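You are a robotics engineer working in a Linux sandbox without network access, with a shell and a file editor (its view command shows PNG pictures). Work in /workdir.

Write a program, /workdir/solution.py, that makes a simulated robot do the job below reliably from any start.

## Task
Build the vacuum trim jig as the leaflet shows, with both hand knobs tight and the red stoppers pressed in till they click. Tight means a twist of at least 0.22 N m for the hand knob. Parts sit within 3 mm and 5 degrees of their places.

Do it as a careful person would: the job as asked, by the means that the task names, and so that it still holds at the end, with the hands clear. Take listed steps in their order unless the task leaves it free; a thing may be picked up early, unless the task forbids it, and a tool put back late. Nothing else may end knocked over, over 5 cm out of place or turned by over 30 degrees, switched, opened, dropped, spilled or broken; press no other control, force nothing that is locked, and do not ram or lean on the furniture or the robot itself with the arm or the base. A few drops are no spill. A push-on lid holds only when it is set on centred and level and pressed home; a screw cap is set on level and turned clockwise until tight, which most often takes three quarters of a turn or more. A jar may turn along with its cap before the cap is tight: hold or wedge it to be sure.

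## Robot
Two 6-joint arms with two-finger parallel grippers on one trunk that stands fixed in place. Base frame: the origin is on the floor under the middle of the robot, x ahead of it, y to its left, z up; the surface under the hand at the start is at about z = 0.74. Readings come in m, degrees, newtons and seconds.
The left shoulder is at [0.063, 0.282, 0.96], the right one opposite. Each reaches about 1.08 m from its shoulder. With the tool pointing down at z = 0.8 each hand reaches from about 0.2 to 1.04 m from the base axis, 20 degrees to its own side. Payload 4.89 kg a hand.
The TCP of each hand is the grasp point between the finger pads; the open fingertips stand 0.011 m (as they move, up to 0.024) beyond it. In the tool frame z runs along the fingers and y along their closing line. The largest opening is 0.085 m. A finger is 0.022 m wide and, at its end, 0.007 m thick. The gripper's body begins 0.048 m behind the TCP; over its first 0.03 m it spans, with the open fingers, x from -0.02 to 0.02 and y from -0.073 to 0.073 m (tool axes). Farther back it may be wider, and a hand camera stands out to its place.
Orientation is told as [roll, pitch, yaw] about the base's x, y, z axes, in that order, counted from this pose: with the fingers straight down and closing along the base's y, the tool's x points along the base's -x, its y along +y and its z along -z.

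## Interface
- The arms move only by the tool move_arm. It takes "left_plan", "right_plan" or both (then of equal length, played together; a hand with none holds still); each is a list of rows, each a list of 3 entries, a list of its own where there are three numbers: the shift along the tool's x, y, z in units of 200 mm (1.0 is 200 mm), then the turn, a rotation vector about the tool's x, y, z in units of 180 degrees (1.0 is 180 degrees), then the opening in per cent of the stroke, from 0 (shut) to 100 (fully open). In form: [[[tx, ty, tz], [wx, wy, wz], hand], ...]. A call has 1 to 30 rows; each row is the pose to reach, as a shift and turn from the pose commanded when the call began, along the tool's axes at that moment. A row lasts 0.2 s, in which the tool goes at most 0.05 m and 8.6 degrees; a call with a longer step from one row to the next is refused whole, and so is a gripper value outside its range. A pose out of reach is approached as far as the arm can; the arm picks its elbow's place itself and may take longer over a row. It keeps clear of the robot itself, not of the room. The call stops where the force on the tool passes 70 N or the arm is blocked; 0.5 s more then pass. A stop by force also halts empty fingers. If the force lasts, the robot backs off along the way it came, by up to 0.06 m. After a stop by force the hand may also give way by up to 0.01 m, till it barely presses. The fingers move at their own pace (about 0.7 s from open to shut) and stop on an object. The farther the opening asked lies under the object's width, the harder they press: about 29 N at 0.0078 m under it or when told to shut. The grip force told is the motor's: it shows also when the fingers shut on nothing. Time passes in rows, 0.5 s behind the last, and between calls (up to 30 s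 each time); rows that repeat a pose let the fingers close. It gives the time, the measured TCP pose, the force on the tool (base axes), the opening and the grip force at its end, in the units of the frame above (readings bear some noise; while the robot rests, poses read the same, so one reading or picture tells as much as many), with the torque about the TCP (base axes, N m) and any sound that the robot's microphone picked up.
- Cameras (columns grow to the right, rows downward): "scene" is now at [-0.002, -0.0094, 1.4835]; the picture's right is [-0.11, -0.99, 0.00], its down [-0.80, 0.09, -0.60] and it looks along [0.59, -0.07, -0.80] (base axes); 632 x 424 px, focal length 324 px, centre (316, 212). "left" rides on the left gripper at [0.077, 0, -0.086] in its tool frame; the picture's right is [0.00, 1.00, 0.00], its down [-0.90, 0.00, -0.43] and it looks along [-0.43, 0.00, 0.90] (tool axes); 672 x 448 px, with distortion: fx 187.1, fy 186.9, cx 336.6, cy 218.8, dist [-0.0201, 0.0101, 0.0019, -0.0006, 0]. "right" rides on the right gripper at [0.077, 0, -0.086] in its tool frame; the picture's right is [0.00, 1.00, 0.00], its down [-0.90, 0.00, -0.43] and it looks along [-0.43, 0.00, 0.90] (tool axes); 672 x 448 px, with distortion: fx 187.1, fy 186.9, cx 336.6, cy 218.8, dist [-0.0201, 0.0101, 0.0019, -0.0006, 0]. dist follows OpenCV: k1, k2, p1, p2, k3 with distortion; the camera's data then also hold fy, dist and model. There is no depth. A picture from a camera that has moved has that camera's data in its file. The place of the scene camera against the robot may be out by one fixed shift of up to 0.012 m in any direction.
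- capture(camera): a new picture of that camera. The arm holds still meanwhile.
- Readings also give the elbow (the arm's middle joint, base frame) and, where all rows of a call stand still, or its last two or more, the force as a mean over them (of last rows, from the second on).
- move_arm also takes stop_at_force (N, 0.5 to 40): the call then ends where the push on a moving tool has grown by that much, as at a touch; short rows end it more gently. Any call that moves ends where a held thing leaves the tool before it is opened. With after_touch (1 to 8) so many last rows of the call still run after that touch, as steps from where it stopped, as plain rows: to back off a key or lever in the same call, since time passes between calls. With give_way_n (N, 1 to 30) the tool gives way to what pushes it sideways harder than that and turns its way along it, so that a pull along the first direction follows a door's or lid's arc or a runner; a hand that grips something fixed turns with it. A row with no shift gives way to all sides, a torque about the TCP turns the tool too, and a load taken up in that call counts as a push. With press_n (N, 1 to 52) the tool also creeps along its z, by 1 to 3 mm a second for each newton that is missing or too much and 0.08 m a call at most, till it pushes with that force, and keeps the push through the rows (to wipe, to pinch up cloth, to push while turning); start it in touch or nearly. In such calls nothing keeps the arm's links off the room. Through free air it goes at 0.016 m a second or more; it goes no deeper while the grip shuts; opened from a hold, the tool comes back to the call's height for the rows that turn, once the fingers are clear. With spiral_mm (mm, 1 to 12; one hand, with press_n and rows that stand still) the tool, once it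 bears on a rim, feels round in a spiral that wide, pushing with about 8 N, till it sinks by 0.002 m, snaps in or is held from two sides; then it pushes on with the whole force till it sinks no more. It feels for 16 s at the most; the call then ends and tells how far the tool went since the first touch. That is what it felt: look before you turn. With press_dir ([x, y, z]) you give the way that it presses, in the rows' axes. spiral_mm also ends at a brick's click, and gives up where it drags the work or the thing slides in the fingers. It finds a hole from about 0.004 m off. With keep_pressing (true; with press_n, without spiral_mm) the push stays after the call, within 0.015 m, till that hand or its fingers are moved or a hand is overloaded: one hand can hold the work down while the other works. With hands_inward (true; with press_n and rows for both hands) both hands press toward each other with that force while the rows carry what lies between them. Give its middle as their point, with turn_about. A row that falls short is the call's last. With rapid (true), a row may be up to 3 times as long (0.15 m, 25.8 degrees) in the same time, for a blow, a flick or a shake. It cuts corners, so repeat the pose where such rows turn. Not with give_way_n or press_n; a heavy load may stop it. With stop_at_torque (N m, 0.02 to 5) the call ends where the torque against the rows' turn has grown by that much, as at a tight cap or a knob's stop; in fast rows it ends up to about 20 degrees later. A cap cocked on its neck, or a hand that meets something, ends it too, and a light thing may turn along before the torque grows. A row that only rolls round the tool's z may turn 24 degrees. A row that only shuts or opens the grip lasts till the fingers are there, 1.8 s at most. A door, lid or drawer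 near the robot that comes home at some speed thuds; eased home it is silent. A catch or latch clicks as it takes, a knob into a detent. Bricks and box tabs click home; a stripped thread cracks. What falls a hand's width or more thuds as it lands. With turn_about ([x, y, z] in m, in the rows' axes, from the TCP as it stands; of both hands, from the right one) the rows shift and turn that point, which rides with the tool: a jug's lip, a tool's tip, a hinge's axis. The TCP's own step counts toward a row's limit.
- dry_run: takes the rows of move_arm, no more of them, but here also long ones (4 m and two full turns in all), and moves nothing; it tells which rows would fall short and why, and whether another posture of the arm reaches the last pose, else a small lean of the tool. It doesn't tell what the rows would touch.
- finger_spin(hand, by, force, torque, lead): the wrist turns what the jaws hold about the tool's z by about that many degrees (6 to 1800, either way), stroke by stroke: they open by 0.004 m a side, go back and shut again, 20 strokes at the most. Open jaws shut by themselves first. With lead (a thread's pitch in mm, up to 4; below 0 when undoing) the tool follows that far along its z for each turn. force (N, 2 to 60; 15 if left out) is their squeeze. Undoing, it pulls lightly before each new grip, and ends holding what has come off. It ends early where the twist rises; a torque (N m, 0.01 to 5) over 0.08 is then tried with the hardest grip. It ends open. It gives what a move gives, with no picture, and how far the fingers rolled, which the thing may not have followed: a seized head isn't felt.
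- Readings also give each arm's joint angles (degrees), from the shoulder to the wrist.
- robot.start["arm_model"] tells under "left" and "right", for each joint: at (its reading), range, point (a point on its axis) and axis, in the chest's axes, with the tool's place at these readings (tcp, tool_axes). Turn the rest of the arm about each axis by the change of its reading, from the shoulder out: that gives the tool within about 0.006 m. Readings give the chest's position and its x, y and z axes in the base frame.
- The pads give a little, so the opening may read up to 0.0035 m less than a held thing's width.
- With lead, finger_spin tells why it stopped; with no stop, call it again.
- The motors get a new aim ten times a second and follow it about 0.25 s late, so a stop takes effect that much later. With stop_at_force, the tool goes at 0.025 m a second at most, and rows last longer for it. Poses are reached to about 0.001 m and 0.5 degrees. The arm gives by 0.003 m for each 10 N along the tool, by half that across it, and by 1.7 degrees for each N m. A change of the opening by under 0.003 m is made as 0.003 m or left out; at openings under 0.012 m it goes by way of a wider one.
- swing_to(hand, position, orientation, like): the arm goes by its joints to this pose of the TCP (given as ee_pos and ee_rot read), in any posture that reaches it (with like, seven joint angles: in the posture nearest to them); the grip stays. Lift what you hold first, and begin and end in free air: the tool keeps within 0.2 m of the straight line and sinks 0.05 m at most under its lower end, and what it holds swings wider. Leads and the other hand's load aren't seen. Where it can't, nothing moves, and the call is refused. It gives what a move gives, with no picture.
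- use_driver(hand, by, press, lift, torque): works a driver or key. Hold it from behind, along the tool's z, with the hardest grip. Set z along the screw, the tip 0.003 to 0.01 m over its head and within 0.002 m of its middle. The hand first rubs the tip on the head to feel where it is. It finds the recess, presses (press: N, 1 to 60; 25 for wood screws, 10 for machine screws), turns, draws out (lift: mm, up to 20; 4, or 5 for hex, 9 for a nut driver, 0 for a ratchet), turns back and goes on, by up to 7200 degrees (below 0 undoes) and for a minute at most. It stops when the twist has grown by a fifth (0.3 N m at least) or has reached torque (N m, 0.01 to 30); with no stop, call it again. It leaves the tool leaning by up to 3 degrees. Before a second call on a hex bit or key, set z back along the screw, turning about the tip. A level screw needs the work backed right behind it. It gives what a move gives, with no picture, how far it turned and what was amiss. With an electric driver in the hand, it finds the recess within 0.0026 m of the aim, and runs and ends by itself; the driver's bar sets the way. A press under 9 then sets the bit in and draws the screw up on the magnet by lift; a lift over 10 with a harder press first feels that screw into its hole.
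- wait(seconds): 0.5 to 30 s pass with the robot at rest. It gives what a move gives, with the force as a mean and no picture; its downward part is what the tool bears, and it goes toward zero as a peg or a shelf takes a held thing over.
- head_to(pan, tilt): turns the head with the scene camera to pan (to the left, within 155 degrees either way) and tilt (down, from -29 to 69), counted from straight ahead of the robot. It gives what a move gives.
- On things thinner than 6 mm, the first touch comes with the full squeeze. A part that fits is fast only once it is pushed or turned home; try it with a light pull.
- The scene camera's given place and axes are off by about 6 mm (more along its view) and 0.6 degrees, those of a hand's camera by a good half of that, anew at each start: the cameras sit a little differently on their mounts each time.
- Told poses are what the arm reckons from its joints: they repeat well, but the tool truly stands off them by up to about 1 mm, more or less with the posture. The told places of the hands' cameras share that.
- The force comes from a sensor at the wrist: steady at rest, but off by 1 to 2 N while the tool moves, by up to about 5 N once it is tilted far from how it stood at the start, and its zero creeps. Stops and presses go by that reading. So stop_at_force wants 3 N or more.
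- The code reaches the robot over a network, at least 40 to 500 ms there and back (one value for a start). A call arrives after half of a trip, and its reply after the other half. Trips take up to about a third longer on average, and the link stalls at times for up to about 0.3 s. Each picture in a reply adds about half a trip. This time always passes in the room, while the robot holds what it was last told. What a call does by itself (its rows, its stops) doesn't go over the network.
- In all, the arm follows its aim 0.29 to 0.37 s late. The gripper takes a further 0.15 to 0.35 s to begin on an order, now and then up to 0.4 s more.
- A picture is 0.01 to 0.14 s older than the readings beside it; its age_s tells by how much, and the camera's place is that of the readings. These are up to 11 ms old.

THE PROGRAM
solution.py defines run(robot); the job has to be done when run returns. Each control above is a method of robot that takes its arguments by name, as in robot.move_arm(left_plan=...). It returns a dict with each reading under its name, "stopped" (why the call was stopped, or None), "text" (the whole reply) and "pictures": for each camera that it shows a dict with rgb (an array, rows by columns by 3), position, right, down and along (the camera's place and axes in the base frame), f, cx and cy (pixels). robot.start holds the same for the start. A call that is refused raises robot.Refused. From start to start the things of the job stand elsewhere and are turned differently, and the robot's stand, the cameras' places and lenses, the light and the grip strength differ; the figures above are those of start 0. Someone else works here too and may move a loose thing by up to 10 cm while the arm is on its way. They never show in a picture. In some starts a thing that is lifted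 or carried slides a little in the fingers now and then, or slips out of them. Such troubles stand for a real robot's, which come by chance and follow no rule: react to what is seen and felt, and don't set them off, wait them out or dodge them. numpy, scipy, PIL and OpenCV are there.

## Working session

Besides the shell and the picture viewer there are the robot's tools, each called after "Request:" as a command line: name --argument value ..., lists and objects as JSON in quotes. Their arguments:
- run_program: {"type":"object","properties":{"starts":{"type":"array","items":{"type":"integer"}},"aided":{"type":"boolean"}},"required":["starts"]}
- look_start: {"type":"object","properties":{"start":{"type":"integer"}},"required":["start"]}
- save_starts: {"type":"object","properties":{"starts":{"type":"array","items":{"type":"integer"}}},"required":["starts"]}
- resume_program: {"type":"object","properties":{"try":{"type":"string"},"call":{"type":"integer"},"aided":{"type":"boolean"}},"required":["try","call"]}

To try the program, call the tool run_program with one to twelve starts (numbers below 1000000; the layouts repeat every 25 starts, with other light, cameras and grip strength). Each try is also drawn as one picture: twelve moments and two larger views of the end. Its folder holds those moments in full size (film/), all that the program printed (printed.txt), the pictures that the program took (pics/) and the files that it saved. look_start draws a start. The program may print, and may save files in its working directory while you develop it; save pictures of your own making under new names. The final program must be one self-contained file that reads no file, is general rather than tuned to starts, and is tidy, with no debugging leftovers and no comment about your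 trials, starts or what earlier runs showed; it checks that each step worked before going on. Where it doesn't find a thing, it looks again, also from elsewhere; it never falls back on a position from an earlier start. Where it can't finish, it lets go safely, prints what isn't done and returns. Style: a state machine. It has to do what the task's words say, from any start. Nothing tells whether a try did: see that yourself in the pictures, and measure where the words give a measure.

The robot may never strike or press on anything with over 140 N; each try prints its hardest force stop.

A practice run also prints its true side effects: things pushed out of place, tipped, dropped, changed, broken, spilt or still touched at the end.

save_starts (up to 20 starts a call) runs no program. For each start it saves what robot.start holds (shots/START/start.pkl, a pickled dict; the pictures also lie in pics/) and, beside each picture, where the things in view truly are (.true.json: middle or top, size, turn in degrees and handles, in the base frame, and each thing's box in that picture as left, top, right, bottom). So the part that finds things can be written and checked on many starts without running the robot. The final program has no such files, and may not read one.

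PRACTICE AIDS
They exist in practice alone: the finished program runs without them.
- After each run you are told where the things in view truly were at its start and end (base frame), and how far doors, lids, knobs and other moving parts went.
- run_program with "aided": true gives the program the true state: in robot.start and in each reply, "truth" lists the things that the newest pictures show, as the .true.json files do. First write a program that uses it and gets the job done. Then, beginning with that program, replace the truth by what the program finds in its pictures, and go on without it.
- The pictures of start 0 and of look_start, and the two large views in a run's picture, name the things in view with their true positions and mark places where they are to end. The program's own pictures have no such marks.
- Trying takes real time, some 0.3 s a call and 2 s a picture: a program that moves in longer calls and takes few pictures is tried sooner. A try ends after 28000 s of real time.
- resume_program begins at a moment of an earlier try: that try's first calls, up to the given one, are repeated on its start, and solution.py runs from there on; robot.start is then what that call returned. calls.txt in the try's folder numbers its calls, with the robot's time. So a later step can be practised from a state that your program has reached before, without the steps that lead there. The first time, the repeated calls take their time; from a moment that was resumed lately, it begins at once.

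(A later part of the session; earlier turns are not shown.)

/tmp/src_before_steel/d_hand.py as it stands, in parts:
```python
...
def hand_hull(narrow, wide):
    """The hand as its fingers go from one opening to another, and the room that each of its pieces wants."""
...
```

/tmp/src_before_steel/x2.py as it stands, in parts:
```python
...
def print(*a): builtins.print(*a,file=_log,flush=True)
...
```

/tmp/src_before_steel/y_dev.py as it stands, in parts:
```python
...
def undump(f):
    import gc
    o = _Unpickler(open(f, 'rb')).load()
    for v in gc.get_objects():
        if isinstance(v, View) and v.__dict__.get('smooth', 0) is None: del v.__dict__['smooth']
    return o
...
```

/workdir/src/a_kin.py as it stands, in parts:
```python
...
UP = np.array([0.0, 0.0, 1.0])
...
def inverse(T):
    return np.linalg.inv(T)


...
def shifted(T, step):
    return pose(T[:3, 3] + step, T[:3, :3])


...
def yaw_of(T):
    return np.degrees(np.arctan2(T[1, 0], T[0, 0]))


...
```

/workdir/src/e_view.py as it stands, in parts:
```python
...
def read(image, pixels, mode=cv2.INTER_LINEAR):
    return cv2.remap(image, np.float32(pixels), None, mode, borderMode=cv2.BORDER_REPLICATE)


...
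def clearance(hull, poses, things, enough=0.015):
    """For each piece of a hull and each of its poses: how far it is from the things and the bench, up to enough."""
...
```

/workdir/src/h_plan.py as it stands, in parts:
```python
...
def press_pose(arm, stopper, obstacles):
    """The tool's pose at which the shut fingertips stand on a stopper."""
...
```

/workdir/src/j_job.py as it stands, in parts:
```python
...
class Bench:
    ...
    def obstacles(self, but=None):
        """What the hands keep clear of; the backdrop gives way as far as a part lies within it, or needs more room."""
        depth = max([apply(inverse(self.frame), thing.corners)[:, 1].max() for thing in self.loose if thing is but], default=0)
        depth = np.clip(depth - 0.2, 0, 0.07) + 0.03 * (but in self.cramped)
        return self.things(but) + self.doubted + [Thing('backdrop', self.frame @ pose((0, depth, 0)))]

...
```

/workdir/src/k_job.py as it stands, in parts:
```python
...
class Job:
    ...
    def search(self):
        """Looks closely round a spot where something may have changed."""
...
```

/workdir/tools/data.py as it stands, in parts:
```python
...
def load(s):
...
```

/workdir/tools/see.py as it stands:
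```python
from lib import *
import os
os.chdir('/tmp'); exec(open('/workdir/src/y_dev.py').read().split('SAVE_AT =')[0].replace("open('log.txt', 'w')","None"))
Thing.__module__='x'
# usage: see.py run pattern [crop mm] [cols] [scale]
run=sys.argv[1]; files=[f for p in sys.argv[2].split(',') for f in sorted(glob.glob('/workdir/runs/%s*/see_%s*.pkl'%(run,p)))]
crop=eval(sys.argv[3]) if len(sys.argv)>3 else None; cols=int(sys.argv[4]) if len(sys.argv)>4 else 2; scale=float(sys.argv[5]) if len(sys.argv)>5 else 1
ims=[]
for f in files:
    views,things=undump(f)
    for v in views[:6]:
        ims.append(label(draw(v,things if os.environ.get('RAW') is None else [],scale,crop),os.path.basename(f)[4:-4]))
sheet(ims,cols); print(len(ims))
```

View /workdir/view/a.png

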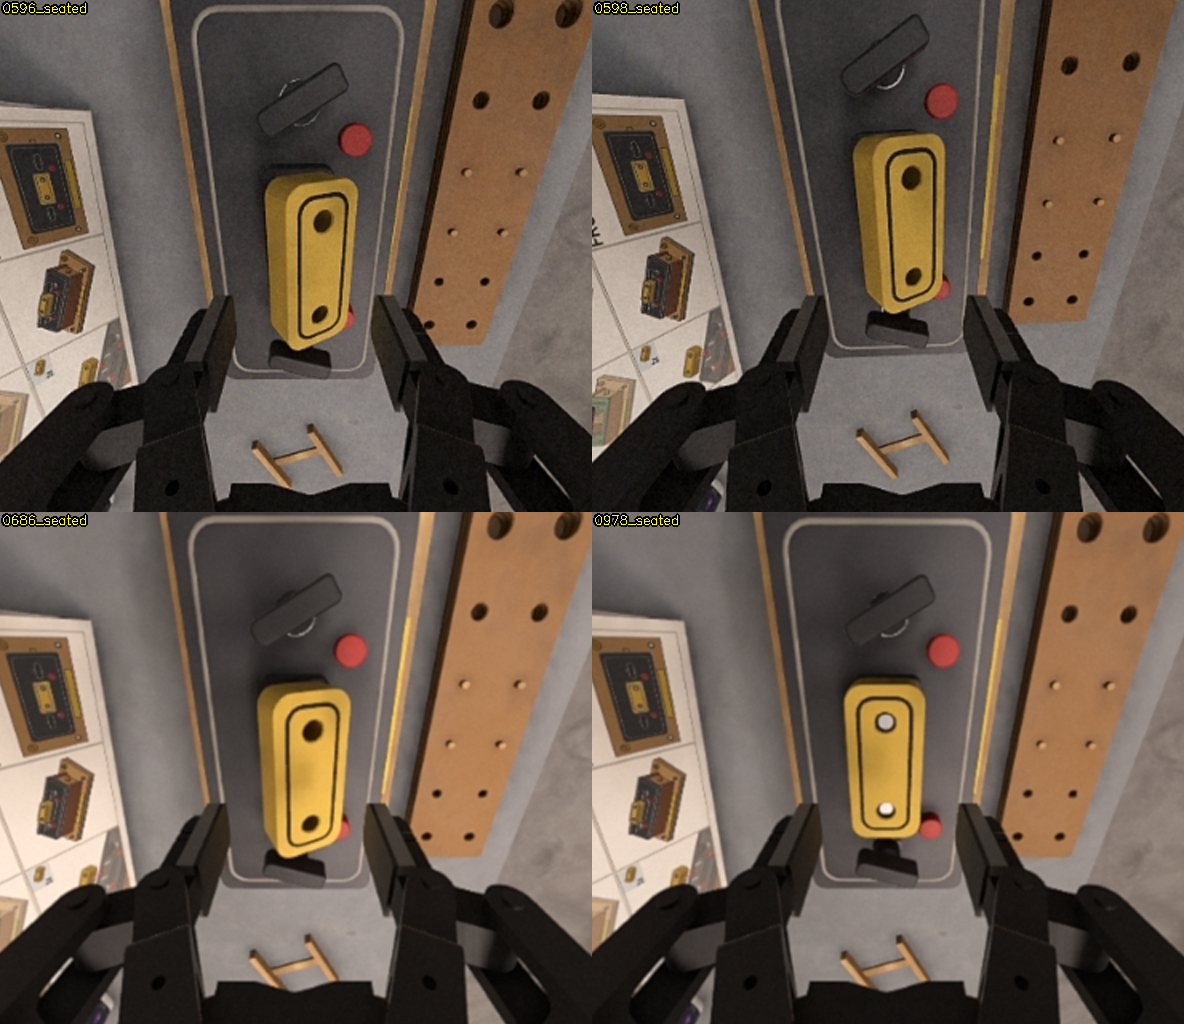

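```bash
cd /workdir; grep -h "SEATED dowel" runs/04[01]*/log.txt runs/036*/log.txt | cut -c1-140; grep -h -A12 "== insert.*crown" runs/04[01]*/log.txt runs/036*/log.txt | grep -E "entered|home" | cut -c1-120; grep -h "host dowel" runs/04[01]*/log.txt runs/036*/log.txt | cut -c1-100; python - <<'E'
import json,glob
f=sorted(glob.glob('/workdir/shots/0/pics/*scene*.true.json'))[0]
for t in json.load(open(f)) if isinstance(json.load(open(f)),list) else json.load(open(f)).values():
    s=str(t)
    if 'dowel' in s or 'crown' in s: print(s[:400])
E
```

```text
 968.0 SEATED dowel [ 0.61 -0.58 -0.54] [ 0.08 -0.16  0.  ] level [ 0.01 -0.08 -0.  ] edges 0.55 colour 0.94
1002.3 SEATED dowel [ 0.68 -0.34 -0.39] [ 0.06 -0.1   0.  ] level [ 0.17 -0.07 -0.01] edges 0.48 colour 0.90
1234.9 SEATED dowel [-0.37  0.09 -0.13] [-0.06  0.02 -0.  ] level [-0.36  0.05 -0.01] edges 0.60 colour 0.79
1456.5 SEATED dowel [-0.81  0.14 -0.13] [-0.16  0.01 -0.  ] level [-0.82  0.07 -0.01] edges 0.78 colour 0.64
 951.8 SEATED dowel [ 0.32 -0.13 -0.25] [ 0.03 -0.05  0.  ] level [ 0.27 -0.17 -0.02] edges 0.46 colour 0.80
 983.9 SEATED dowel [-0.13 -0.39 -0.26] [-0.04 -0.03 -0.  ] level [ 0.14 -0.25 -0.02] edges 0.52 colour 0.82
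1208.9 SEATED dowel [ 0.83 -0.42 -0.47] [ 0.05 -0.12  0.  ] level [ 0.15 -0.28 -0.02] edges 0.50 colour 0.80
1247.8 SEATED dowel [-0.25 -0.55 -0.28] [-0.06 -0.03  0.  ] level [-0.06 -0.34 -0.01] edges 0.47 colour 0.92
1474.8 SEATED dowel [-0.96  0.28 -0.48] [ 0.02 -0.14 -0.  ] level [-0.11 -0.01 -0.  ] edges 0.28 colour 0.94
1523.3 SEATED dowel [-1.17  0.57 -0.75] [-0.03 -0.18 -0.  ] level [-0.11 -0.01 -0.  ] edges 0.39 colour 0.93
1036.7 SEATED dowel [ 0.57 -0.85 -0.7 ] [-0.01 -0.15 -0.  ] level [ 0.12 -0.03 -0.  ] edges 0.45 colour 0.92
1067.7 SEATED dowel [ 0.56 -0.82 -0.66] [ 0.01 -0.16  0.  ] level [ 0.12 -0.04 -0.  ] edges 0.41 colour 0.89
1069.7 SEATED dowel [ 0.22 -0.34 -0.2 ] [ 0.06 -0.07  0.  ] level [ 0.22 -0.23 -0.01] edges 0.47 colour 0.96
1010.8 SEATED dowel [ 0.05  0.   -0.04] [0.03 0.02 0.  ] level [ 0.05  0.02 -0.  ] edges 0.48 colour 0.86
1043.0 SEATED dowel [-0.5   0.04 -0.07] [-0.09  0.02 -0.  ] level [-0.29  0.09  0.  ] edges 0.49 colour 0.84
1107.3 entered part off [ 0.18 -0.21 17.45] [  -0.23    0.13 -179.91] F [ 0.4 -0.5  0.2] T [ 0.08  0.03 -0.01]
1109.2 home part off [ 0.11 -0.   -0.05] [  -0.23    0.13 -179.91] F [ 0.6 -0.6  0.2] T [ 0.13 -0.01 -0.01]
1570.3 entered part off [ 0.25  0.04 18.52] [  0.1   -0.45 180.  ] F [-0.4  0.8  0.5] T [-0.13 -0.05  0.03]
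1572.6 home part off [-0.    0.69  1.11] [  0.05  -0.6  180.  ] F [-0.8  1.8  2.8] T [-0.29 -0.18  0.01]
1205.7 entered part off [ 0.2   0.08 18.9 ] [  0.48   0.06 179.93] F [-0.3 -0.4  0. ] T [ 0.03 -0.07  0.03]
1207.2 home part off [ 0.14  0.36 18.79] [  0.37   0.26 179.95] F [-0.5 -0.6  0.5] T [ 0.07 -0.04  0.02]
1363.1 entered part off [ 0.2   0.23 19.13] [  -0.03    0.4  -179.96] F [-1.   0.7  2.7] T [-0.16 -0.13  0.  ]
1364.6 home part off [ 0.1   0.21 19.12] [  -0.08    0.09 -179.98] F [-0.7  0.2  1.5] T [-0.08 -0.08 -0.01]
2101.0 entered part off [-0.41  0.1  18.68] [   0.06    0.23 -179.82] F [-0.2  0.3  1.2] T [ 0.   -0.1   0.03]
2102.5 home part off [-0.74  0.46 18.66] [   0.12    0.34 -179.81] F [-0.5  0.2  1.4] T [ 0.   -0.11  0.04]
1370.4 entered part off [-0.17 -0.17 17.91] [   0.07   -0.01 -179.98] F [ 0.  -0.2  0. ] T [ 0.   -0.02  0.  ]
1373.5 home part off [-0.32 -0.07 -0.05] [  -0.04    0.2  -179.97] F [ 0.  -0.4  1.2] T [ 0.03 -0.05  0.  ]
1193.2 entered part off [-0.56 -0.08 17.83] [  0.05  -0.16 179.95] F [ 0.2 -0.1 -0.7] T [0.02 0.04 0.04]
1195.3 home part off [-0.49  0.28  0.23] [  0.05  -0.16 179.95] F [ 0.1 -0.2  0.9] T [0.06 0.   0.02]
1191.6 entered part off [-0.09 -0.01 18.55] [  -0.09    0.16 -179.9 ] F [ 0.  -0.6  1.4] T [0.12 0.   0.  ]
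1192.9 home part off [-0.44  0.44 18.45] [  0.25  -0.32 180.  ] F [-0.2 -0.4  1.7] T [ 0.09 -0.06  0.  ]
1103.1   host dowel [ 0.05 -0.08] edges 0.00
1103.1   host dowel [ 0.2  -0.06] edges 0.00
1566.7   host dowel [-0.34 -0.08] edges 0.00
1566.7   host dowel [-0.8  -0.06] edges 0.00
1200.0   host dowel [ 0.38 -0.32] edges 0.00
1200.0   host dowel [ 0.25 -0.41] edges 0.00
1357.4   host dowel [ 0.29 -0.29] edges 0.00
1357.4   host dowel [ 0.17 -0.38] edges 0.00
2096.5   host dowel [ 0.31 -0.22] edges 0.00
2096.5   host dowel [ 0.19 -0.3 ] edges 0.00
1364.6   host dowel [ 0.17 -0.33] edges 0.00
1364.6   host dowel [-0.03 -0.39] edges 0.00
1180.7   host dowel [-0.01 -0.22] edges 0.00
1180.7   host dowel [ 0.09 -0.43] edges 0.00
1187.2   host dowel [ 0.06 -0.09] edges 0.00
1187.2   host dowel [-0.28 -0.01] edges 0.00
[{'name': 'jig base', 'centre': [0.815, 0.033, 0.797], 'size': [0.35, 0.19, 0.113], 'yaw': -135.0, 'tilt': 0, 'foot_top_z': [0.74, 0.853], 'box': [220, 108, 338, 190]}, {'name': 'long wall', 'centre': [1.017, 0.231, 0.771], 'size': [0.26, 0.016, 0.063], 'yaw': 130.0, 'tilt': 0, 'foot_top_z': [0.74, 0.803], 'box': [184, 82, 249, 132]}, {'name': 'long wall', 'centre': [0.97, 0.194, 0.771], 'size': [
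```

```bash
cd /workdir; python - <<'E'
import json,glob
f=sorted(glob.glob('/workdir/shots/0/pics/*scene*.true.json'))[0]
d=json.load(open(f))
d=d if isinstance(d,list) else [x for v in d.values() if isinstance(v,list) for x in v]
seen=set()
for t in d:
    if t['name'] not in seen: seen.add(t['name']); print(t['name'],t['centre'][2],t['size'],t.get('foot_top_z'),t['tilt'])
E
grep -h -A14 "== insert.*dowel" runs/04[01]*/log.txt runs/036*/log.txt | grep -E "entered|home" | cut -c1-120 | head -40
```

```text
jig base 0.797 [0.35, 0.19, 0.113] [0.74, 0.853] 0
long wall 0.771 [0.26, 0.016, 0.063] [0.74, 0.803] 0
plain end wall 0.767 [0.015, 0.097, 0.055] [0.74, 0.795] 0
holed baffle 0.767 [0.015, 0.097, 0.055] [0.74, 0.795] 0
hose end wall 0.767 [0.037, 0.097, 0.055] [0.74, 0.795] 0
fiber gasket 0.756 [0.26, 0.12, 0.004] [0.754, 0.758] 0
resin nest 0.754 [0.27, 0.128, 0.028] [0.74, 0.768] 0
crown block 0.751 [0.096, 0.042, 0.022] [0.74, 0.762] 0
dowel pin 0.757 [0.01, 0.01, 0.034] [0.74, 0.774] 0
spacer ring 0.764 [0.022, 0.022, 0.01] [0.759, 0.769] 0
tooling ball 0.748 [0.016, 0.016, 0.04] [0.738, 0.758] 92
flanged bushing 0.752 [0.024, 0.024, 0.024] [0.74, 0.764] 0
 964.8 entered part off [-0.12 -0.12  7.72] [ -0.08  -0.09 120.11] F [0.6 1.1 0.7] T [-0.08  0.05  0.02]
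 966.1 home part off [-0.33 -0.19 -0.08] [ -0.08  -0.09 120.11] F [0.6 0.  0.1] T [-0.01  0.07 -0.01]
 998.1 entered part off [-0.11 -0.3   8.23] [  0.1   -0.06 120.3 ] F [0.3 0.1 0.5] T [-0.04  0.03  0.  ]
 999.4 home part off [-0.03 -0.09 -0.17] [  0.1   -0.06 120.3 ] F [0.  0.3 1. ] T [-0.05  0.05  0.01]
1229.5 entered part off [0.18 0.31 7.82] [ 0.13  0.2  59.93] F [ 0.2 -1.1  0. ] T [ 0.   -0.03 -0.02]
1231.2 home part off [ 0.38  0.31 -0.28] [ 0.13  0.2  59.93] F [-1.  -1.2 -0.7] T [ 0.1  -0.14 -0.03]
1272.5 entered part off [-0.15  0.11 12.55] [  0.34  -0.12 105.14] F [ 1.9 -3.5 -1.8] T [ 0.33 -0.24  0.45]
1284.9 entered part off [ 0.   -0.24 12.32] [ -0.34  -0.25 104.99] F [ 1.7 -2.4 -1.9] T [ 0.26 -0.23  0.3 ]
1292.6 entered part off [ 0.5   0.36 12.32] [  0.2    0.07 105.08] F [ 1.9 -1.9 -1.4] T [ 0.25 -0.18  0.3 ]
1306.8 entered part off [-0.64  1.01 11.5 ] [  0.06  -0.12 104.95] F [ 2.3 -2.5 -2.2] T [ 0.23 -0.15  0.3 ]
1390.9 entered part off [-0.02  0.7  12.44] [ 0.46 -0.22 59.68] F [ 1.1 -1.6 -1.6] T [ 0.04 -0.06  0.09]
1451.2 entered part off [ 0.29 -0.15  8.06] [-0.09 -0.05 60.02] F [ 1.4 -1.5  0.6] T [ 0.08 -0.1  -0.03]
1452.8 home part off [ 0.36 -0.25  0.55] [ 0.05 -0.09 60.02] F [ 2.6 -1.3  0.7] T [ 0.   -0.2  -0.03]
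 948.5 entered part off [-0.46  1.07  7.32] [  0.27   0.27 120.11] F [ 1.  -0.6 -0.5] T [ 0.02 -0.06  0.01]
 949.8 home part off [-0.51  1.33  1.65] [  0.58   0.09 120.21] F [ 3.  -0.8  0.7] T [ 0.01 -0.08  0.02]
 980.6 entered part off [0.09 0.36 8.36] [  0.26   0.03 119.97] F [ 1.3 -0.4 -1.5] T [ 0.09 -0.09  0.02]
 981.9 home part off [-0.13  0.48  0.38] [  0.47  -0.09 119.97] F [ 3.6 -0.9  0.3] T [ 0.05 -0.11  0.02]
1203.2 entered part off [0.27 0.12 7.  ] [  0.29   0.25 119.83] F [-0.4  0.1  0.2] T [-0.05 -0.06 -0.01]
1204.9 home part off [0.13 0.12 0.6 ] [  0.29   0.25 119.83] F [-0.6  0.   0.2] T [-0.03 -0.09  0.  ]
1242.0 entered part off [0.14 0.11 8.11] [ -0.31   0.18 120.24] F [-1.  -0.1  0.4] T [-0.05 -0.05  0.01]
1243.6 home part off [ 0.21  0.18 -0.49] [ -0.31   0.18 120.24] F [-0.4 -0.2  0.4] T [-0.01 -0.03  0.  ]
1469.0 entered part off [0.41 0.19 8.68] [ -0.13  -0.17 -75.2 ] F [ 0.  -0.1 -0.6] T [ 0.05 -0.06  0.03]
1470.8 home part off [ 0.41  0.09 -0.22] [ -0.21  -0.11 -75.22] F [ 0.  -0.9 -0.3] T [0.12 0.   0.04]
1517.6 entered part off [ 0.31 -0.05  8.1 ] [ -0.05   0.45 -74.98] F [-0.9  0.3 -0.1] T [ 0.13 -0.04  0.05]
1519.3 home part off [0.19 0.03 0.1 ] [ -0.12   0.36 -74.98] F [-0.4 -0.2 -0.5] T [ 0.03 -0.05  0.03]
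1033.0 entered part off [-0.01  0.29  7.82] [ -0.1   -0.32 120.18] F [0.4 0.1 0.3] T [-0.03  0.08  0.02]
1034.4 home part off [ 0.2   0.36 -0.18] [ -0.1   -0.32 120.18] F [ 0.1 -0.2 -0.1] T [0.02 0.05 0.02]
1064.0 entered part off [-0.06  0.12  8.63] [ -0.07   0.08 119.99] F [-0.3 -0.8  0.4] T [0.04 0.09 0.03]
1065.4 home part off [-0.08  0.07  0.04] [  0.09   0.13 119.99] F [ 0.3 -0.2  0.2] T [0.02 0.09 0.06]
1000.2 entered part off [-0.1  -0.06 10.99] [ 0.07  0.26 75.07] F [0.2 1.4 1. ] T [-0.06  0.04  0.05]
1005.9 entered part off [-0.3  -0.01 10.88] [ 0.03 -0.39 75.07] F [0.5 1.  0.9] T [-0.04  0.01  0.04]
1007.5 home part off [-0.22 -0.09 -0.42] [-0.03 -0.31 75.07] F [-0.3  0.5  1.6] T [ 0.02 -0.06  0.02]
1039.6 entered part off [ 0.27 -0.08  8.62] [-0.09 -0.21 90.33] F [-0.2  0.5  1.1] T [-0.05 -0.03 -0.01]
1040.9 home part off [ 0.37  0.12 -0.58] [-0.09 -0.21 90.33] F [0.3 1.  0.7] T [-0.11  0.03 -0.04]
```

```bash
cd /workdir; ls runs/041_start112 | grep -E "see_05[4-9]" | tr '\n' ' '; awk '$1+0>=1113 && $1+0<=1150' runs/041_start112/log.txt | grep -vE "route|settle|play" | cut -c1-180; grep -E "SEATED (knob|stopper)" runs/041_start112/log.txt | cut -c1-160; cd tools; python see.py 041_start112 0562,0569,0571 "(220,130,450,380)" 3 2
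```

```text
see_0541_fetch.pkl see_0545_hold.pkl see_0553_inspect.pkl see_0556_fetch.pkl see_0560_hold.pkl see_0569_hold.pkl see_0571_seated.pkl see_0583_fetch.pkl see_0587_hold.pkl see_0592_hold.pkl see_0594_hold.pkl see_0596_seated.pkl see_0598_seated.pkl 1113.3 aside stopper foot -0.4 [-0.6  0.2  0.5]
1115.0 == choose call 547 real 1918 cpu 169 mem 665 stopper
1115.0 == inspect call 547 real 1918 cpu 169 mem 665 stopper
1126.2 inspect stopper moved 1.7 3.7 tilt 66 stopper 114/0.48 stopper 120/0.54
1126.2 == plan call 553 real 1930 cpu 170 mem 665 stopper
1126.2 plan stopper right cost 3.6 tilts 6 60 w 0.018000000000000002 seat [-62. -32.  87.] drop 0.003
1126.2 == fetch call 553 real 1931 cpu 172 mem 665 stopper
1136.9 fetch stopper moved 0.5 0.5 edges 0.63 colour 0.99 len 30
1141.6 gripped 17.5 for 18.0 35.9
1141.6 == carry call 558 real 1943 cpu 172 mem 665 stopper
1145.9 == aim call 559 real 1947 cpu 172 mem 665 stopper
1145.9 held 0.47
1145.9 SLID? 0.47 -> 0.49 (np.float64(0.010566477712698261), np.float64(0.9334902756402412))
1145.9 hold [ 0. -0. -0.] [0. 0. 0.]
1145.9 base seen [-0.96  0.95 -0.28] [-0.08  0.08  0.26] length 727 edges 0.48
1145.9   host nest [-0.34  0.51] edges 0.39
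 708.3 SEATED knob [-0.25  1.02  0.55] [ 0.15  0.13 -0.21] level [-0.33  0.87  0.04] edges 0.49 colour 1.00
 917.1 SEATED knob [-0.31  1.12  0.77] [-0.01  0.02 -0.1 ] level [-0.32  0.68  0.04] edges 0.55 colour 1.00
1053.5 SEATED stopper [-0.81  1.3   0.57] [0.05 0.2  0.  ] level [-0.7   1.25  0.06] edges 0.90 colour 1.00
1162.5 SEATED stopper [-0.23  0.15  0.71] [-0.3 -0.3 -0. ] level [-0.23  0.08  0.04] edges 0.68 colour 1.00
   0.0 began Sat Dec 26 20:20:29 2026
2
```

View /workdir/view/a.png

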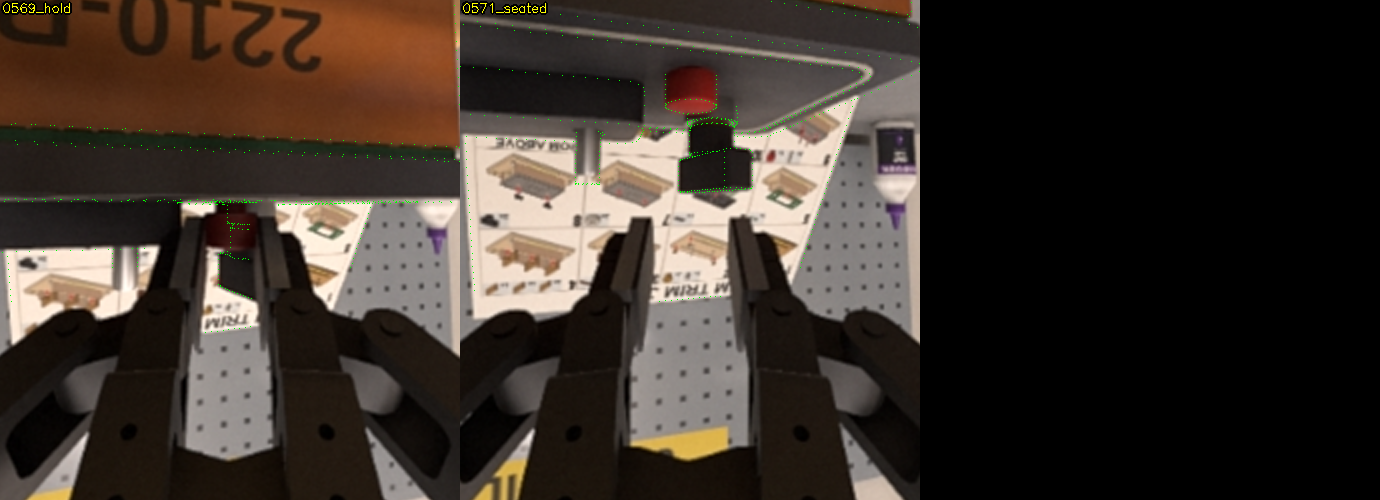

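```bash
cd /workdir; cat tools/pk.py; cat src/d_hand.py; ls runs/041_start112 | grep state_05[67]; grep -h "press height" runs/04[01]*/log.txt runs/036*/log.txt runs/039*/log.txt
```

```text
from lib import *
import os
os.chdir('/tmp'); exec(open('/workdir/src/y_dev.py').read().split('SAVE_AT =')[0].replace("open('log.txt', 'w')","None"))
Thing.__module__='x'
def note(*a): pass
def seen(run,pat):
    return [(os.path.basename(f)[4:-4],*undump(f)) for p in pat.split(',') for f in sorted(glob.glob('/workdir/runs/%s*/see_%s*.pkl'%(run,p)))]
View.shine=None


# ---------------------------------------------------------------- the hand's own shape

def fingertip(width):
    """How far the fingertips stand beyond the TCP at an opening."""
    return np.sqrt(0.0605 ** 2 - (width / 2 - 0.0051) ** 2) - 0.0362


def finger_prisms(width):
    """Pad, backing and linkage of the finger on the +y side: outlines in y and z, and half widths in x (mm)."""
    inner, tip = width / 2 / MM, fingertip(width) / MM
    knee = np.interp(inner, (0, 24, 43), (56, 64, 61)), np.interp(inner, (0, 24, 43), (-61, -73, -86))
    return [([(inner, tip), (inner + 7, tip), (inner + 7, tip - 38), (inner, tip - 38)], 11),
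            ([(inner + 7, tip - 5), (inner + 13, tip - 6), (inner + 13, tip - 38), (inner + 7, tip - 38)], 8),
            ([(inner + 2, tip - 37), (inner + 15, tip - 37), (inner + 29, tip - 44), (inner + 29, tip - 54),
              (inner + 2, tip - 54)], 16),
            ([(inner + 29, tip - 46), (knee[0] + 8, knee[1] + 2), (knee[0] + 4, knee[1] - 7),
              (knee[0] - 9, knee[1] - 3), (inner + 17, tip - 50)], 19),
            ([(inner + 2, tip - 48), (inner + 15, tip - 52), (22, -82), (6, -80)], 19.5)]


def prism(outline, half, offset=0.0):
    """Corners of a prism over an outline in the tool's y and z, from sizes in mm."""
    return np.concatenate([np.c_[np.full(len(outline), offset + x), outline] for x in (-half, half)]) * MM


def finger_hulls(width):
    """The convex pieces of both fingers and the palm, in the tool's frame."""
    hulls = [prism(np.array(outline) * (side, 1), half) for outline, half in finger_prisms(width) for side in (-1, 1)]
    return hulls + [np.r_[prism([(-19, -47), (19, -47)], 12), prism([(-38, -75), (38, -75), (38, -97), (-38, -97)], 19)]]


@cache
def hand_hull(narrow, wide):
    """The hand as its fingers go from one opening to another, and the room that each of its pieces wants."""
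    pieces = [np.r_[a, b] for a, b in zip(finger_hulls(narrow), finger_hulls(wide))]
    pieces += [np.concatenate([np.c_[circle(78)[::5], np.full(11, z)] for z in (-93, -300)]) * MM,
               prism(rounded(42, 100) + (0, -136), 14, -42), prism(rounded(52, 34) + (0, -100), 16, 83),
               prism(rounded(36, 40) + (0, -125), 25, 55)]
    wanted = np.array([0, 0, 0.3, 0.3, 2, 2, 3, 3, 2, 2, 3, 8, 6, 6, 8]) * MM
    return Hull(pieces, np.concatenate([np.roll(SIDES[1:8], k, 1) for k in range(3)])), wanted[:, None]


WRIST_HOUSING = Hull([0.068 * np.concatenate([np.roll(sign * SIDES[:8], k, 1) for k in range(3) for sign in (-1, 1)])], SIDES)
state_0571_1162.5.pkl
state_0574_1169.7.pkl
state_0577_1176.0.pkl
1039.3 press height -2.5 [-5.4  4.1 27.9] tilt 10
1085.2 press height -2.2 [-6.   3.1 26.4] tilt 0
1511.5 press height -1.7 [-1.3  1.2  1.8] tilt 0
1552.6 press height -2.0 [-7.2 -4.6 30.4] tilt 0
1058.9 press height -2.0 [-5.7  2.4 24.4] tilt 0
1168.6 press height 18.5 [-7.  -0.7  3.3] tilt 20
1175.1 press height 18.8 [-5.6 -1.6  3.3] tilt 20
1180.9 press height -2.3 [-4.3 -1.3 21.5] tilt 20
1300.5 press height -2.8 [-6.3  1.5 25.7] tilt 0
1349.7 press height -3.0 [-6.   3.2 25.9] tilt 10
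1612.0 press height -2.1 [-4.2 -2.4 26.8] tilt 10
1105.4 press height -2.0 [-5.7  2.3 23.9] tilt 0
1166.9 press height -2.5 [-2.2  1.6 24.9] tilt 10
1081.5 press height -1.3 [-0.1 -1.   1.9] tilt 0
1170.5 press height -1.8 [2.3 1.1 4.3] tilt 10
```

```bash
cd /workdir/tools; cat > /tmp/p.py <<'E'
from pk import *
class R: Refused=KeyError
_P[0]=R()
for f in ('0571_1162.5','0574_1169.7','0577_1176.0'):
    job,name,calls=undump('/workdir/runs/041_start112/state_%s.pkl'%f)
    b=job.bench; st=job.unclicked[0]; arm=job.arm
    tool=press_pose(arm,st,job.obstacles(st))
    L=inverse(b.base.pose)
    print('tool on base',(L@tool)[:3,3]*1e3,'x',(L@tool)[:3,0],'y',(L@tool)[:3,1],'z',(L@tool)[:3,2])
    hull,wanted=hand_hull(0.001,0.006)
    for t in b.built:
        if t.kind in('knob','dowel','ring'):
            print(' ',t.kind,(L@t.pose)[:3,3]*1e3,'yaw %.0f'%yaw_of(L@t.pose),[ '%.1f'%(1e3*(clearance(hull,shifted(tool,h*UP)[None],[t])).min()) for h in (0,0.01,0.018,0.025)])
E
PYTHONPATH=. python /tmp/p.py
```

```text
Traceback (most recent call last):
  File "/tmp/p.py", line 1, in <module>
    from pk import *
  File "/workdir/tools/pk.py", line 1, in <module>
    from lib import *
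  File "/workdir/tools/lib.py", line 3, in <module>
    for _f in sorted(glob.glob('/workdir/src/[a-w]*_*.py')): exec(compile(open(_f).read(),_f,'exec'))
                                                             ~~~~^^^^^^^^^^^^^^^^^^^^^^^^^^^^^^^^^^^^
  File "/workdir/src/a_kin.py", line 7, in <module>
    import cv2
ModuleNotFoundError: No module named 'cv2'
```

```bash
cd /workdir/tools; PYTHONPATH=.:$PYTHONPATH python /tmp/p.py
```

```text
   0.0 began Sat Dec 26 20:21:01 2026Traceback (most recent call last):
  File "/tmp/p.py", line 3, in <module>
    _P[0]=R()
    ^^
NameError: name '_P' is not defined. Did you mean: 'UP'?
```

```bash
cd /workdir/tools; sed -i 's/^_P\[0\]=R()/import pk; pk._P[0]=R()/' /tmp/p.py; PYTHONPATH=.:$PYTHONPATH python /tmp/p.py
```

```text
   0.0 began Sat Dec 26 20:21:06 2026
tool on base [-64.05 -30.87 134.94] x [ 0.81 -0.47 -0.34] y [-0.5  -0.87 -0.  ] z [-0.3   0.17 -0.94]
  ring [79.72  0.96 96.06] yaw 121 ['15.0', '15.0', '15.0', '15.0']
  ring [-80.39   0.96  96.06] yaw 120 ['10.3', '15.0', '15.0', '15.0']
  knob [ 79.67   0.87 106.04] yaw 120 ['15.0', '15.0', '15.0', '15.0']
  knob [-80.32   0.68 106.04] yaw 75 ['2.4', '0.5', '0.8', '5.2']
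  dowel [28.27 -0.17 99.98] yaw 120 ['15.0', '15.0', '15.0', '15.0']
  dowel [-27.86  -0.25  99.98] yaw 120 ['15.0', '15.0', '15.0', '15.0']
tool on base [-64.05 -30.87 134.94] x [ 0.81 -0.47 -0.34] y [-0.5  -0.87 -0.  ] z [-0.3   0.17 -0.94]
  ring [79.72  0.96 96.06] yaw 121 ['15.0', '15.0', '15.0', '15.0']
  ring [-80.39   0.96  96.06] yaw 120 ['10.3', '15.0', '15.0', '15.0']
  knob [ 79.67   0.87 106.04] yaw 120 ['15.0', '15.0', '15.0', '15.0']
  knob [-80.32   0.68 106.04] yaw 75 ['2.4', '0.5', '0.8', '5.2']
  dowel [28.27 -0.17 99.98] yaw 120 ['15.0', '15.0', '15.0', '15.0']
  dowel [-27.86  -0.25  99.98] yaw 120 ['15.0', '15.0', '15.0', '15.0']
tool on base [-64.05 -30.87 134.94] x [ 0.81 -0.47 -0.34] y [-0.5  -0.87 -0.  ] z [-0.3   0.17 -0.94]
  ring [79.72  0.96 96.06] yaw 121 ['15.0', '15.0', '15.0', '15.0']
  ring [-80.39   0.96  96.06] yaw 120 ['10.3', '15.0', '15.0', '15.0']
  knob [ 79.67   0.87 106.04] yaw 120 ['15.0', '15.0', '15.0', '15.0']
  knob [-80.32   0.68 106.04] yaw 75 ['2.4', '0.5', '0.8', '5.2']
  dowel [28.27 -0.17 99.98] yaw 120 ['15.0', '15.0', '15.0', '15.0']
  dowel [-27.86  -0.25  99.98] yaw 120 ['15.0', '15.0', '15.0', '15.0']
```

```bash
cd /workdir; cat > /tmp/s.py <<'E'
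import re,glob,collections,numpy as np
C=collections.defaultdict(list); S=collections.defaultdict(list); H=collections.defaultdict(list)
for f in sorted(glob.glob('runs/03[5-9]*/log.txt')+glob.glob('runs/04*/log.txt')):
    L=open(f).read().split('\n'); kind=None
    for i,l in enumerate(L):
        m=re.search(r'== insert .* mem \d+ (.*)',l)
        if m: kind=m.group(1)
        m=re.search(r' (entered|home) part off \[([^\]]*)\]',l)
        if m and 'FORCE' in L[i-1]:
            C[kind].append(round(float(m.group(2).split()[2]),1))
        m=re.search(r'SEATED (.*?) \[([^\]]*)\].*edges ([\d.]+)',l)
        if m: S[m.group(1)].append([*map(float,m.group(2).split()),float(m.group(3))])
for k in C: print(k,sorted(C[k]))
for k in S: a=np.array(S[k]); print(k,len(a),'median',np.median(a,0).round(2),'sd',a.std(0).round(2),'min edges',np.sort(a[:,3])[:4])
E
python /tmp/s.py
```

```text
ball [9.0, 10.1, 10.8, 11.5, 11.6, 11.8, 11.8, 11.9, 12.0, 12.0, 12.0, 12.1, 12.2, 12.2, 12.2, 12.2, 12.3, 12.4, 12.5, 12.5, 12.6, 12.6, 12.7, 12.7, 13.0, 13.6, 13.6, 13.7, 13.8, 13.9, 15.3, 15.9, 16.0, 16.3, 18.4, 22.4]
bushing [11.2, 12.9, 13.1, 13.1, 13.3, 13.6]
long wall [3.6, 3.7, 3.7, 3.8, 3.9, 4.2, 5.0, 5.2, 5.2, 5.3, 5.3, 5.4, 5.7, 5.7, 5.8, 5.8, 6.1, 6.2, 6.4, 6.4, 6.4, 6.4, 6.6, 6.6, 6.6, 6.6, 6.6, 6.6, 6.7, 6.7, 6.7, 6.7, 6.8, 6.8, 6.9, 6.9, 7.0, 7.1, 7.5, 8.6, 10.0]
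stopper [6.2, 6.4, 6.7, 6.8, 6.8, 7.1, 7.2, 7.4, 7.5, 7.5, 7.5, 7.6, 7.7, 7.7, 7.9, 8.1, 8.1, 8.3]
ring [15.5, 17.4, 17.4, 19.5]
dowel [7.3, 10.9, 11.0, 11.5, 12.3, 12.3, 12.4, 12.6]
crown [18.4, 18.7, 18.8, 19.1]
hose wall [1.4, 49.4, 50.2, 51.3, 51.5, 51.6, 51.8, 52.9, 53.1, 53.2, 53.2, 53.4, 53.5, 53.5, 53.5, 53.5, 53.5, 53.7, 53.7, 53.7, 53.7, 53.7, 53.8, 53.8, 53.8, 53.8, 53.9, 53.9, 53.9, 53.9, 54.0, 54.1, 54.1, 54.1, 54.5, 54.8]
plain wall [7.4, 53.2]
nest [28.3, 28.6]
knob 19 median [0.21 0.25 0.18 0.55] sd [0.33 0.44 0.32 0.07] min edges [0.35 0.39 0.43 0.49]
dowel 17 median [ 0.05 -0.34 -0.28  0.48] sd [0.61 0.39 0.22 0.1 ] min edges [0.28 0.39 0.41 0.45]
stopper 21 median [-0.19  0.28  0.05  0.81] sd [0.38 0.43 0.35 0.35] min edges [0.04 0.04 0.1  0.12]
crown 11 median [-0.14 -0.26  0.28  0.91] sd [0.63 0.89 1.14 0.28] min edges [0.3  0.33 0.36 0.39]
ball 23 median [-0.15 -0.1   0.1   0.6 ] sd [0.33 0.38 0.17 0.14] min edges [0.16 0.19 0.45 0.47]
bushing 20 median [0.02 0.09 0.3  0.86] sd [0.2  0.21 0.26 0.02] min edges [0.82 0.82 0.82 0.83]
long wall 30 median [-0.04  0.08  0.34  0.8 ] sd [0.32 0.31 0.3  0.08] min edges [0.5  0.71 0.71 0.72]
hose wall 16 median [-0.04 -0.11  0.14  0.74] sd [0.45 0.59 0.44 0.19] min edges [0.24 0.36 0.37 0.39]
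baffle 12 median [-0.12 -0.44  0.08  0.9 ] sd [0.34 0.78 0.31 0.04] min edges [0.82 0.86 0.87 0.88]
plain wall 13 median [-0.09 -0.24  0.38  0.81] sd [0.37 0.24 0.43 0.15] min edges [0.38 0.57 0.74 0.79]
gasket 11 median [0.28 0.01 0.01 0.81] sd [0.51 0.45 0.28 0.05] min edges [0.68 0.71 0.76 0.78]
nest 9 median [-0.47  0.51  0.84  0.78] sd [0.68 0.45 0.56 0.04] min edges [0.68 0.75 0.77 0.77]
ring 18 median [0.16 0.3  0.7  0.84] sd [0.32 0.39 0.19 0.1 ] min edges [0.6  0.6  0.7  0.72]
```

```bash
cd /workdir; cat src/e_view.py | sed -n 150,369p
```

```text
            for (a, b), direction in zip(np.rint(ends).astype(int).tolist(), doubled(ends[:, 1] - pixels).tolist()):
                cv2.line(view.known_edges, a, b, direction, 4)
            cover = self.cover([apply(thing.pose, piece) for piece in thing.shape.pieces])
            bare &= cv2.erode(cover, np.ones((5, 5), np.uint8)) == 0
            inside = cv2.dilate(cover, np.ones((5, 5), np.uint8)) > 0
            for colour in set(thing.shape.colours) - {None}:
                usual[inside] = np.maximum(usual[inside], likeness(colour, rgb[inside]))
            usual[self.cover([apply(thing.pose, outline) for outline in thing.shape.prints]) > 0] = 2
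        light = np.log(rgb.mean(2) + 0.08)
        grey = np.float32(likeness('grey', rgb) * bare)
        level = cv2.GaussianBlur(light * grey, (0, 0), 20) / (cv2.GaussianBlur(grey, (0, 0), 20) + 1e-3)
        view.strange = np.float32(1 - np.maximum(usual, grey * ramp(np.abs(light - level + 0.04), 0.36, 0.16)))
        view.shine = np.float32(np.clip(light - level, -0.5, 0.5 * likeness('steel', rgb)) * (1 - np.minimum(usual, 1)))
        return view

    def cover(self, hulls):
        """A mask of the pixels that convex bodies cover."""
        mask = np.zeros(self.rgb.shape[:2], np.uint8)
        for corners in hulls:
            pixels = self.project(np.r_[corners, (corners + np.roll(corners, 1, 0)) / 2])
            cv2.fillConvexPoly(mask, cv2.convexHull(np.rint(pixels).astype(np.int32)), 1)
        return mask


class Thing:
    """A part or a piece of the bench's furniture, and where it is."""

    def __init__(self, kind, T):
        self.kind, self.shape, self.pose = kind, SHAPES[kind], T

    @property
    def middle(self):
        return apply(self.pose, self.shape.middle)

    @property
    def corners(self):
        return apply(self.pose, self.shape.corners)

    def touches(self, point, margin):
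        local = apply(inverse(self.pose), point)[:, None]
        return any(np.maximum(normals @ local - high, low - normals @ local).max() < margin
                   for normals, low, high in self.shape.solids)


def clearance(hull, poses, things, enough=0.015):
    """For each piece of a hull and each of its poses: how far it is from the things and the bench, up to enough."""
    least = np.zeros((hull.corners.shape[1], len(poses)))
    for first in range(0, len(poses), 1000):
        batch, part = poses[first:first + 1000], least[:, first:first + 1000]
        extent = hull.corners @ np.float32(batch[:, :3, :3]).transpose(2, 1, 0).reshape(3, -1)
        low, high = (bound.reshape(-1, 3, len(batch)) + batch[:, :3, 3].T for bound in (extent.min(0), extent.max(0)))
        part[:] = np.minimum(low[:, 2] - TABLE, enough)
        for thing in things:
            corners = thing.corners[..., None]
            near = ((low < corners.max(0) + enough) & (high > corners.min(0) - enough)).all(1).any(0)
            if near.any():
                part[:, near] = np.minimum(part[:, near], thing.shape.hull.distance(hull, inverse(thing.pose) @ batch[near]))
    return least


def hidden_by(things, points, eye):
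    """Whether any of the things lies between the points and the eye."""
    hidden = np.zeros(len(points), bool)
    sights = unit(points - eye)
    for thing in things:
        towards = thing.middle - eye
        near = np.flatnonzero((sights @ towards) ** 2 > towards @ towards - thing.shape.radius ** 2)
        if len(near):
            back = inverse(thing.pose)
            hidden[near] |= thing.shape.hides(apply(back, points[near]), apply(back, eye))
    return hidden


# ---------------------------------------------------------------- fitting shapes to pictures

def visible_edges(view, thing, others):
    """Points on the edges that a view shows of a thing, their directions, and the lengths they stand for."""
    T = thing.pose
    points, along, length = (a[0] for a in thing.shape.outline(apply(inverse(T), view.eye)[None]))
    points, along = apply(T, points), along @ T[:3, :3].T
    seen = length > 0
    seen[seen] = view.sees(points[seen], others)
    return points[seen], along[seen], length[seen]


def edge_offsets(view, thing, reach, others=()):
    """Looks across each visible edge of a thing, by reach pixels, for the edge in the picture.

    Gives a row for each edge point: the point, how its offset grows as it moves (pixels per m),
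    the offset, how clear the edge is there, and the length that the point stands for.
    """
    points, along, length = visible_edges(view, thing, others)
    if not len(points):
        return np.zeros((0, 9))
    pixels = view.project(points)
    rates = (view.project(points[:, None] + np.eye(3) * 1e-4) - pixels[:, None]) / 1e-4
    tangent = np.einsum('ni,nij->nj', along, rates)
    span = np.minimum(np.linalg.norm(tangent, axis=1) * length / 3, 1.5)
    tangent = unit(tangent)
    normal = tangent[:, ::-1] * (1, -1)
    span *= view.shows(pixels + 2 * normal) & view.shows(pixels - 2 * normal)
    if view.known_edges is not None:
        known = read(view.known_edges, pixels[None], cv2.INTER_NEAREST)[0]
        span *= ramp((known * doubled(tangent)).sum(1), 0.85, 0.4)
    steps = np.arange(-np.ceil(reach * 2) - 3, np.ceil(reach * 2) + 4) / 2
    line = pixels[:, None] + steps[:, None] * normal[:, None]
    before, after = (view.sample(line + side * tangent[:, None], cv2.INTER_CUBIC) for side in (-0.6, 0.6))
    profile = (before + after) / 2
    slope = np.linalg.norm(profile[:, 2:] - profile[:, :-2], axis=2)
    skew = np.linalg.norm(after - before, axis=2)[:, 2:-2] / 1.2
    left, middle, right = slope[:, :-2], slope[:, 1:-1], slope[:, 2:]
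    clear = np.maximum(middle ** 2 - 1.5 * skew ** 2, 0) / (middle ** 2 + 0.05 ** 2)
    clear *= (middle >= left) & (middle >= right)
    pick = np.arange(len(points)), (clear * middle ** 0.3 * np.exp(-(steps[2:-2] / reach) ** 2)).argmax(1)
    bend = np.maximum(2 * middle[pick] - left[pick] - right[pick], 1e-6)
    offset = steps[2:-2][pick[1]] + np.clip((right[pick] - left[pick]) / bend / 4, -0.25, 0.25)
    return np.c_[points, np.einsum('nij,nj->ni', rates, normal), offset, clear[pick], span]


def levers(rows, about):
    """How the offsets of edge points grow with a shift and a turn about a point."""
    return np.c_[rows[:, 3:6], np.cross(rows[:, :3] - about, rows[:, 3:6])]


def robust_step(J, rows, reach, prior, pull=0):
    """Least squares that lets go of stray edges; prior and pull draw the answer to where it is expected."""
    offset, step = rows[:, 6], np.zeros(J.shape[1])
    for _ in range(4):
        weight = rows[:, 7] * rows[:, 8] / (1 + ((offset - J @ step) / (0.35 * reach)) ** 2) ** 2
        step = np.linalg.solve(J.T @ (J * weight[:, None]) + prior, J.T @ (weight * offset) + pull)
    return step


def twisted(T, twist, about):
    R = from_rotvec(twist[3:])
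    return pose(R @ (T[:3, 3] - about) + about + twist[:3], R @ T[:3, :3])


def spread(shift, degrees):
    """Expected errors of a pose along and about three axes."""
    return np.r_[np.broadcast_to(shift, 3), np.radians(np.broadcast_to(degrees, 3))]


FLAT = spread((0.02, 0.02, 1e-5), (0.001, 0.001, 10))
NUDGED = spread((0.003, 0.003, 1e-5), (0.001, 0.001, 3))
FREE = spread(0.01, 20)
WIDE, NEAR = (7, 5, 3.5, 2.5, 1.8, 1.4), (3.5, 2.5, 1.8, 1.4, 1.4)


def refine(views, group, errors, reaches, others=(), axes=np.eye(3)):
    """Moves a group of things as one body till their edges lie on those in the pictures."""
    turned = np.kron(np.eye(2), axes)
    prior, total = turned @ np.diag(errors ** -2.0) @ turned.T, np.zeros(6)
    for reach in reaches:
        about = group[0].middle
        rows = np.concatenate([edge_offsets(view, thing, reach, [t for t in (*group, *others) if t is not thing])
                               for view in views for thing in group])
        step = robust_step(levers(rows, about), rows, reach, prior, -prior @ total)
        total += step
        for thing in group:
            thing.pose = twisted(thing.pose, step, about)


def calibrate(views, things, reaches):
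    """Finds where the cameras truly sit on the hands, together with things that lie flat on the bench."""
    cameras = list(dict.fromkeys(view.camera for view in views))
    prior = np.diag(np.concatenate([FLAT] * len(things) + [spread(0.006, 0.3)] * len(cameras)) ** -2.0)
    for reach in reaches:
        blocks, jacobians = [], []
        for view in views:
            for k, thing in enumerate(things):
                rows = edge_offsets(view, thing, reach, [t for t in things if t is not thing])
                J = np.zeros((len(rows), len(things) + len(cameras), 6))
                J[:, k] = levers(rows, thing.middle)
                J[:, len(things) + cameras.index(view.camera)] = (
                    -levers(rows, view.eye) @ np.kron(np.eye(2), view.place[:3, :3]))
                blocks.append(rows)
                jacobians.append(J.reshape(len(rows), len(prior)))
        steps = robust_step(np.concatenate(jacobians), np.concatenate(blocks), reach, prior).reshape(-1, 6)
        for thing, step in zip(things, steps):
            thing.pose = twisted(thing.pose, step, thing.middle)
        for camera, step in zip(cameras, steps[len(things):]):
            camera.mount = camera.mount @ pose(step[:3], from_rotvec(step[3:]))
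    for view in views:
        view.mask_fingers()


class Rating:
    """How well pictures bear out a thing at its pose: the shares of its edges and its colour that they show."""

    def __init__(self, views, thing, others=()):
        found = agreed = self.length = self.area = self.evidence = 0.0
        shape = thing.shape
        self.gloss = 0  #D
        for view in views:
            rows = edge_offsets(view, thing, 1.4, others)
            pixels = view.project(rows[:, :3])
            crowd = np.exp(-((pixels[:, None] - pixels) ** 2).sum(-1) / 4) @ rows[:, 8] * 0.85
            length = rows[:, 8] / np.maximum(crowd, 1)
            found += length @ (rows[:, 7] * np.exp(-rows[:, 6] ** 2))
            self.length += length.sum()
            points = apply(thing.pose, shape.faces[:, :3])
            area = shape.showing(apply(inverse(thing.pose), view.eye)[None])[0]
            area[area > 0] *= view.sees(points[area > 0], others)
            area *= (view.focal[0] / np.linalg.norm(points - view.eye, axis=1) / 3) ** 2
            if view.shine is not None and 'steel' in shape.colours:
                gleam = shape.gleam(apply(inverse(thing.pose), view.eye)[None], thing.pose[None, 2, :3], area[None])[0]
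                self.evidence += GLOSS * gleam @ read(view.shine, view.project(points)[None])[0]
                self.gloss += gleam @ read(view.shine, view.project(points)[None])[0]  #D
            for colour in set(shape.colours[area > 0]):
                mine = (shape.colours == colour) & (area > 0)
                pixels = view.project(points[mine])[None]
                rgb, strange = view.sample(pixels)[0], 1 if view.strange is None else read(view.strange, pixels)[0]
                agreed += area[mine] @ likeness(colour, rgb)
                self.evidence += area[mine] @ worth_of(colour, rgb, np.maximum(strange, 0))
            self.area += area.sum()
        self.edges = found / max(self.length, 1)
        self.colour = agreed / max(self.area, 1)
        self.evidence += found - 0.3 * self.length
        self.borne_out = self.edges + 0.5 * self.colour > 0.88
```

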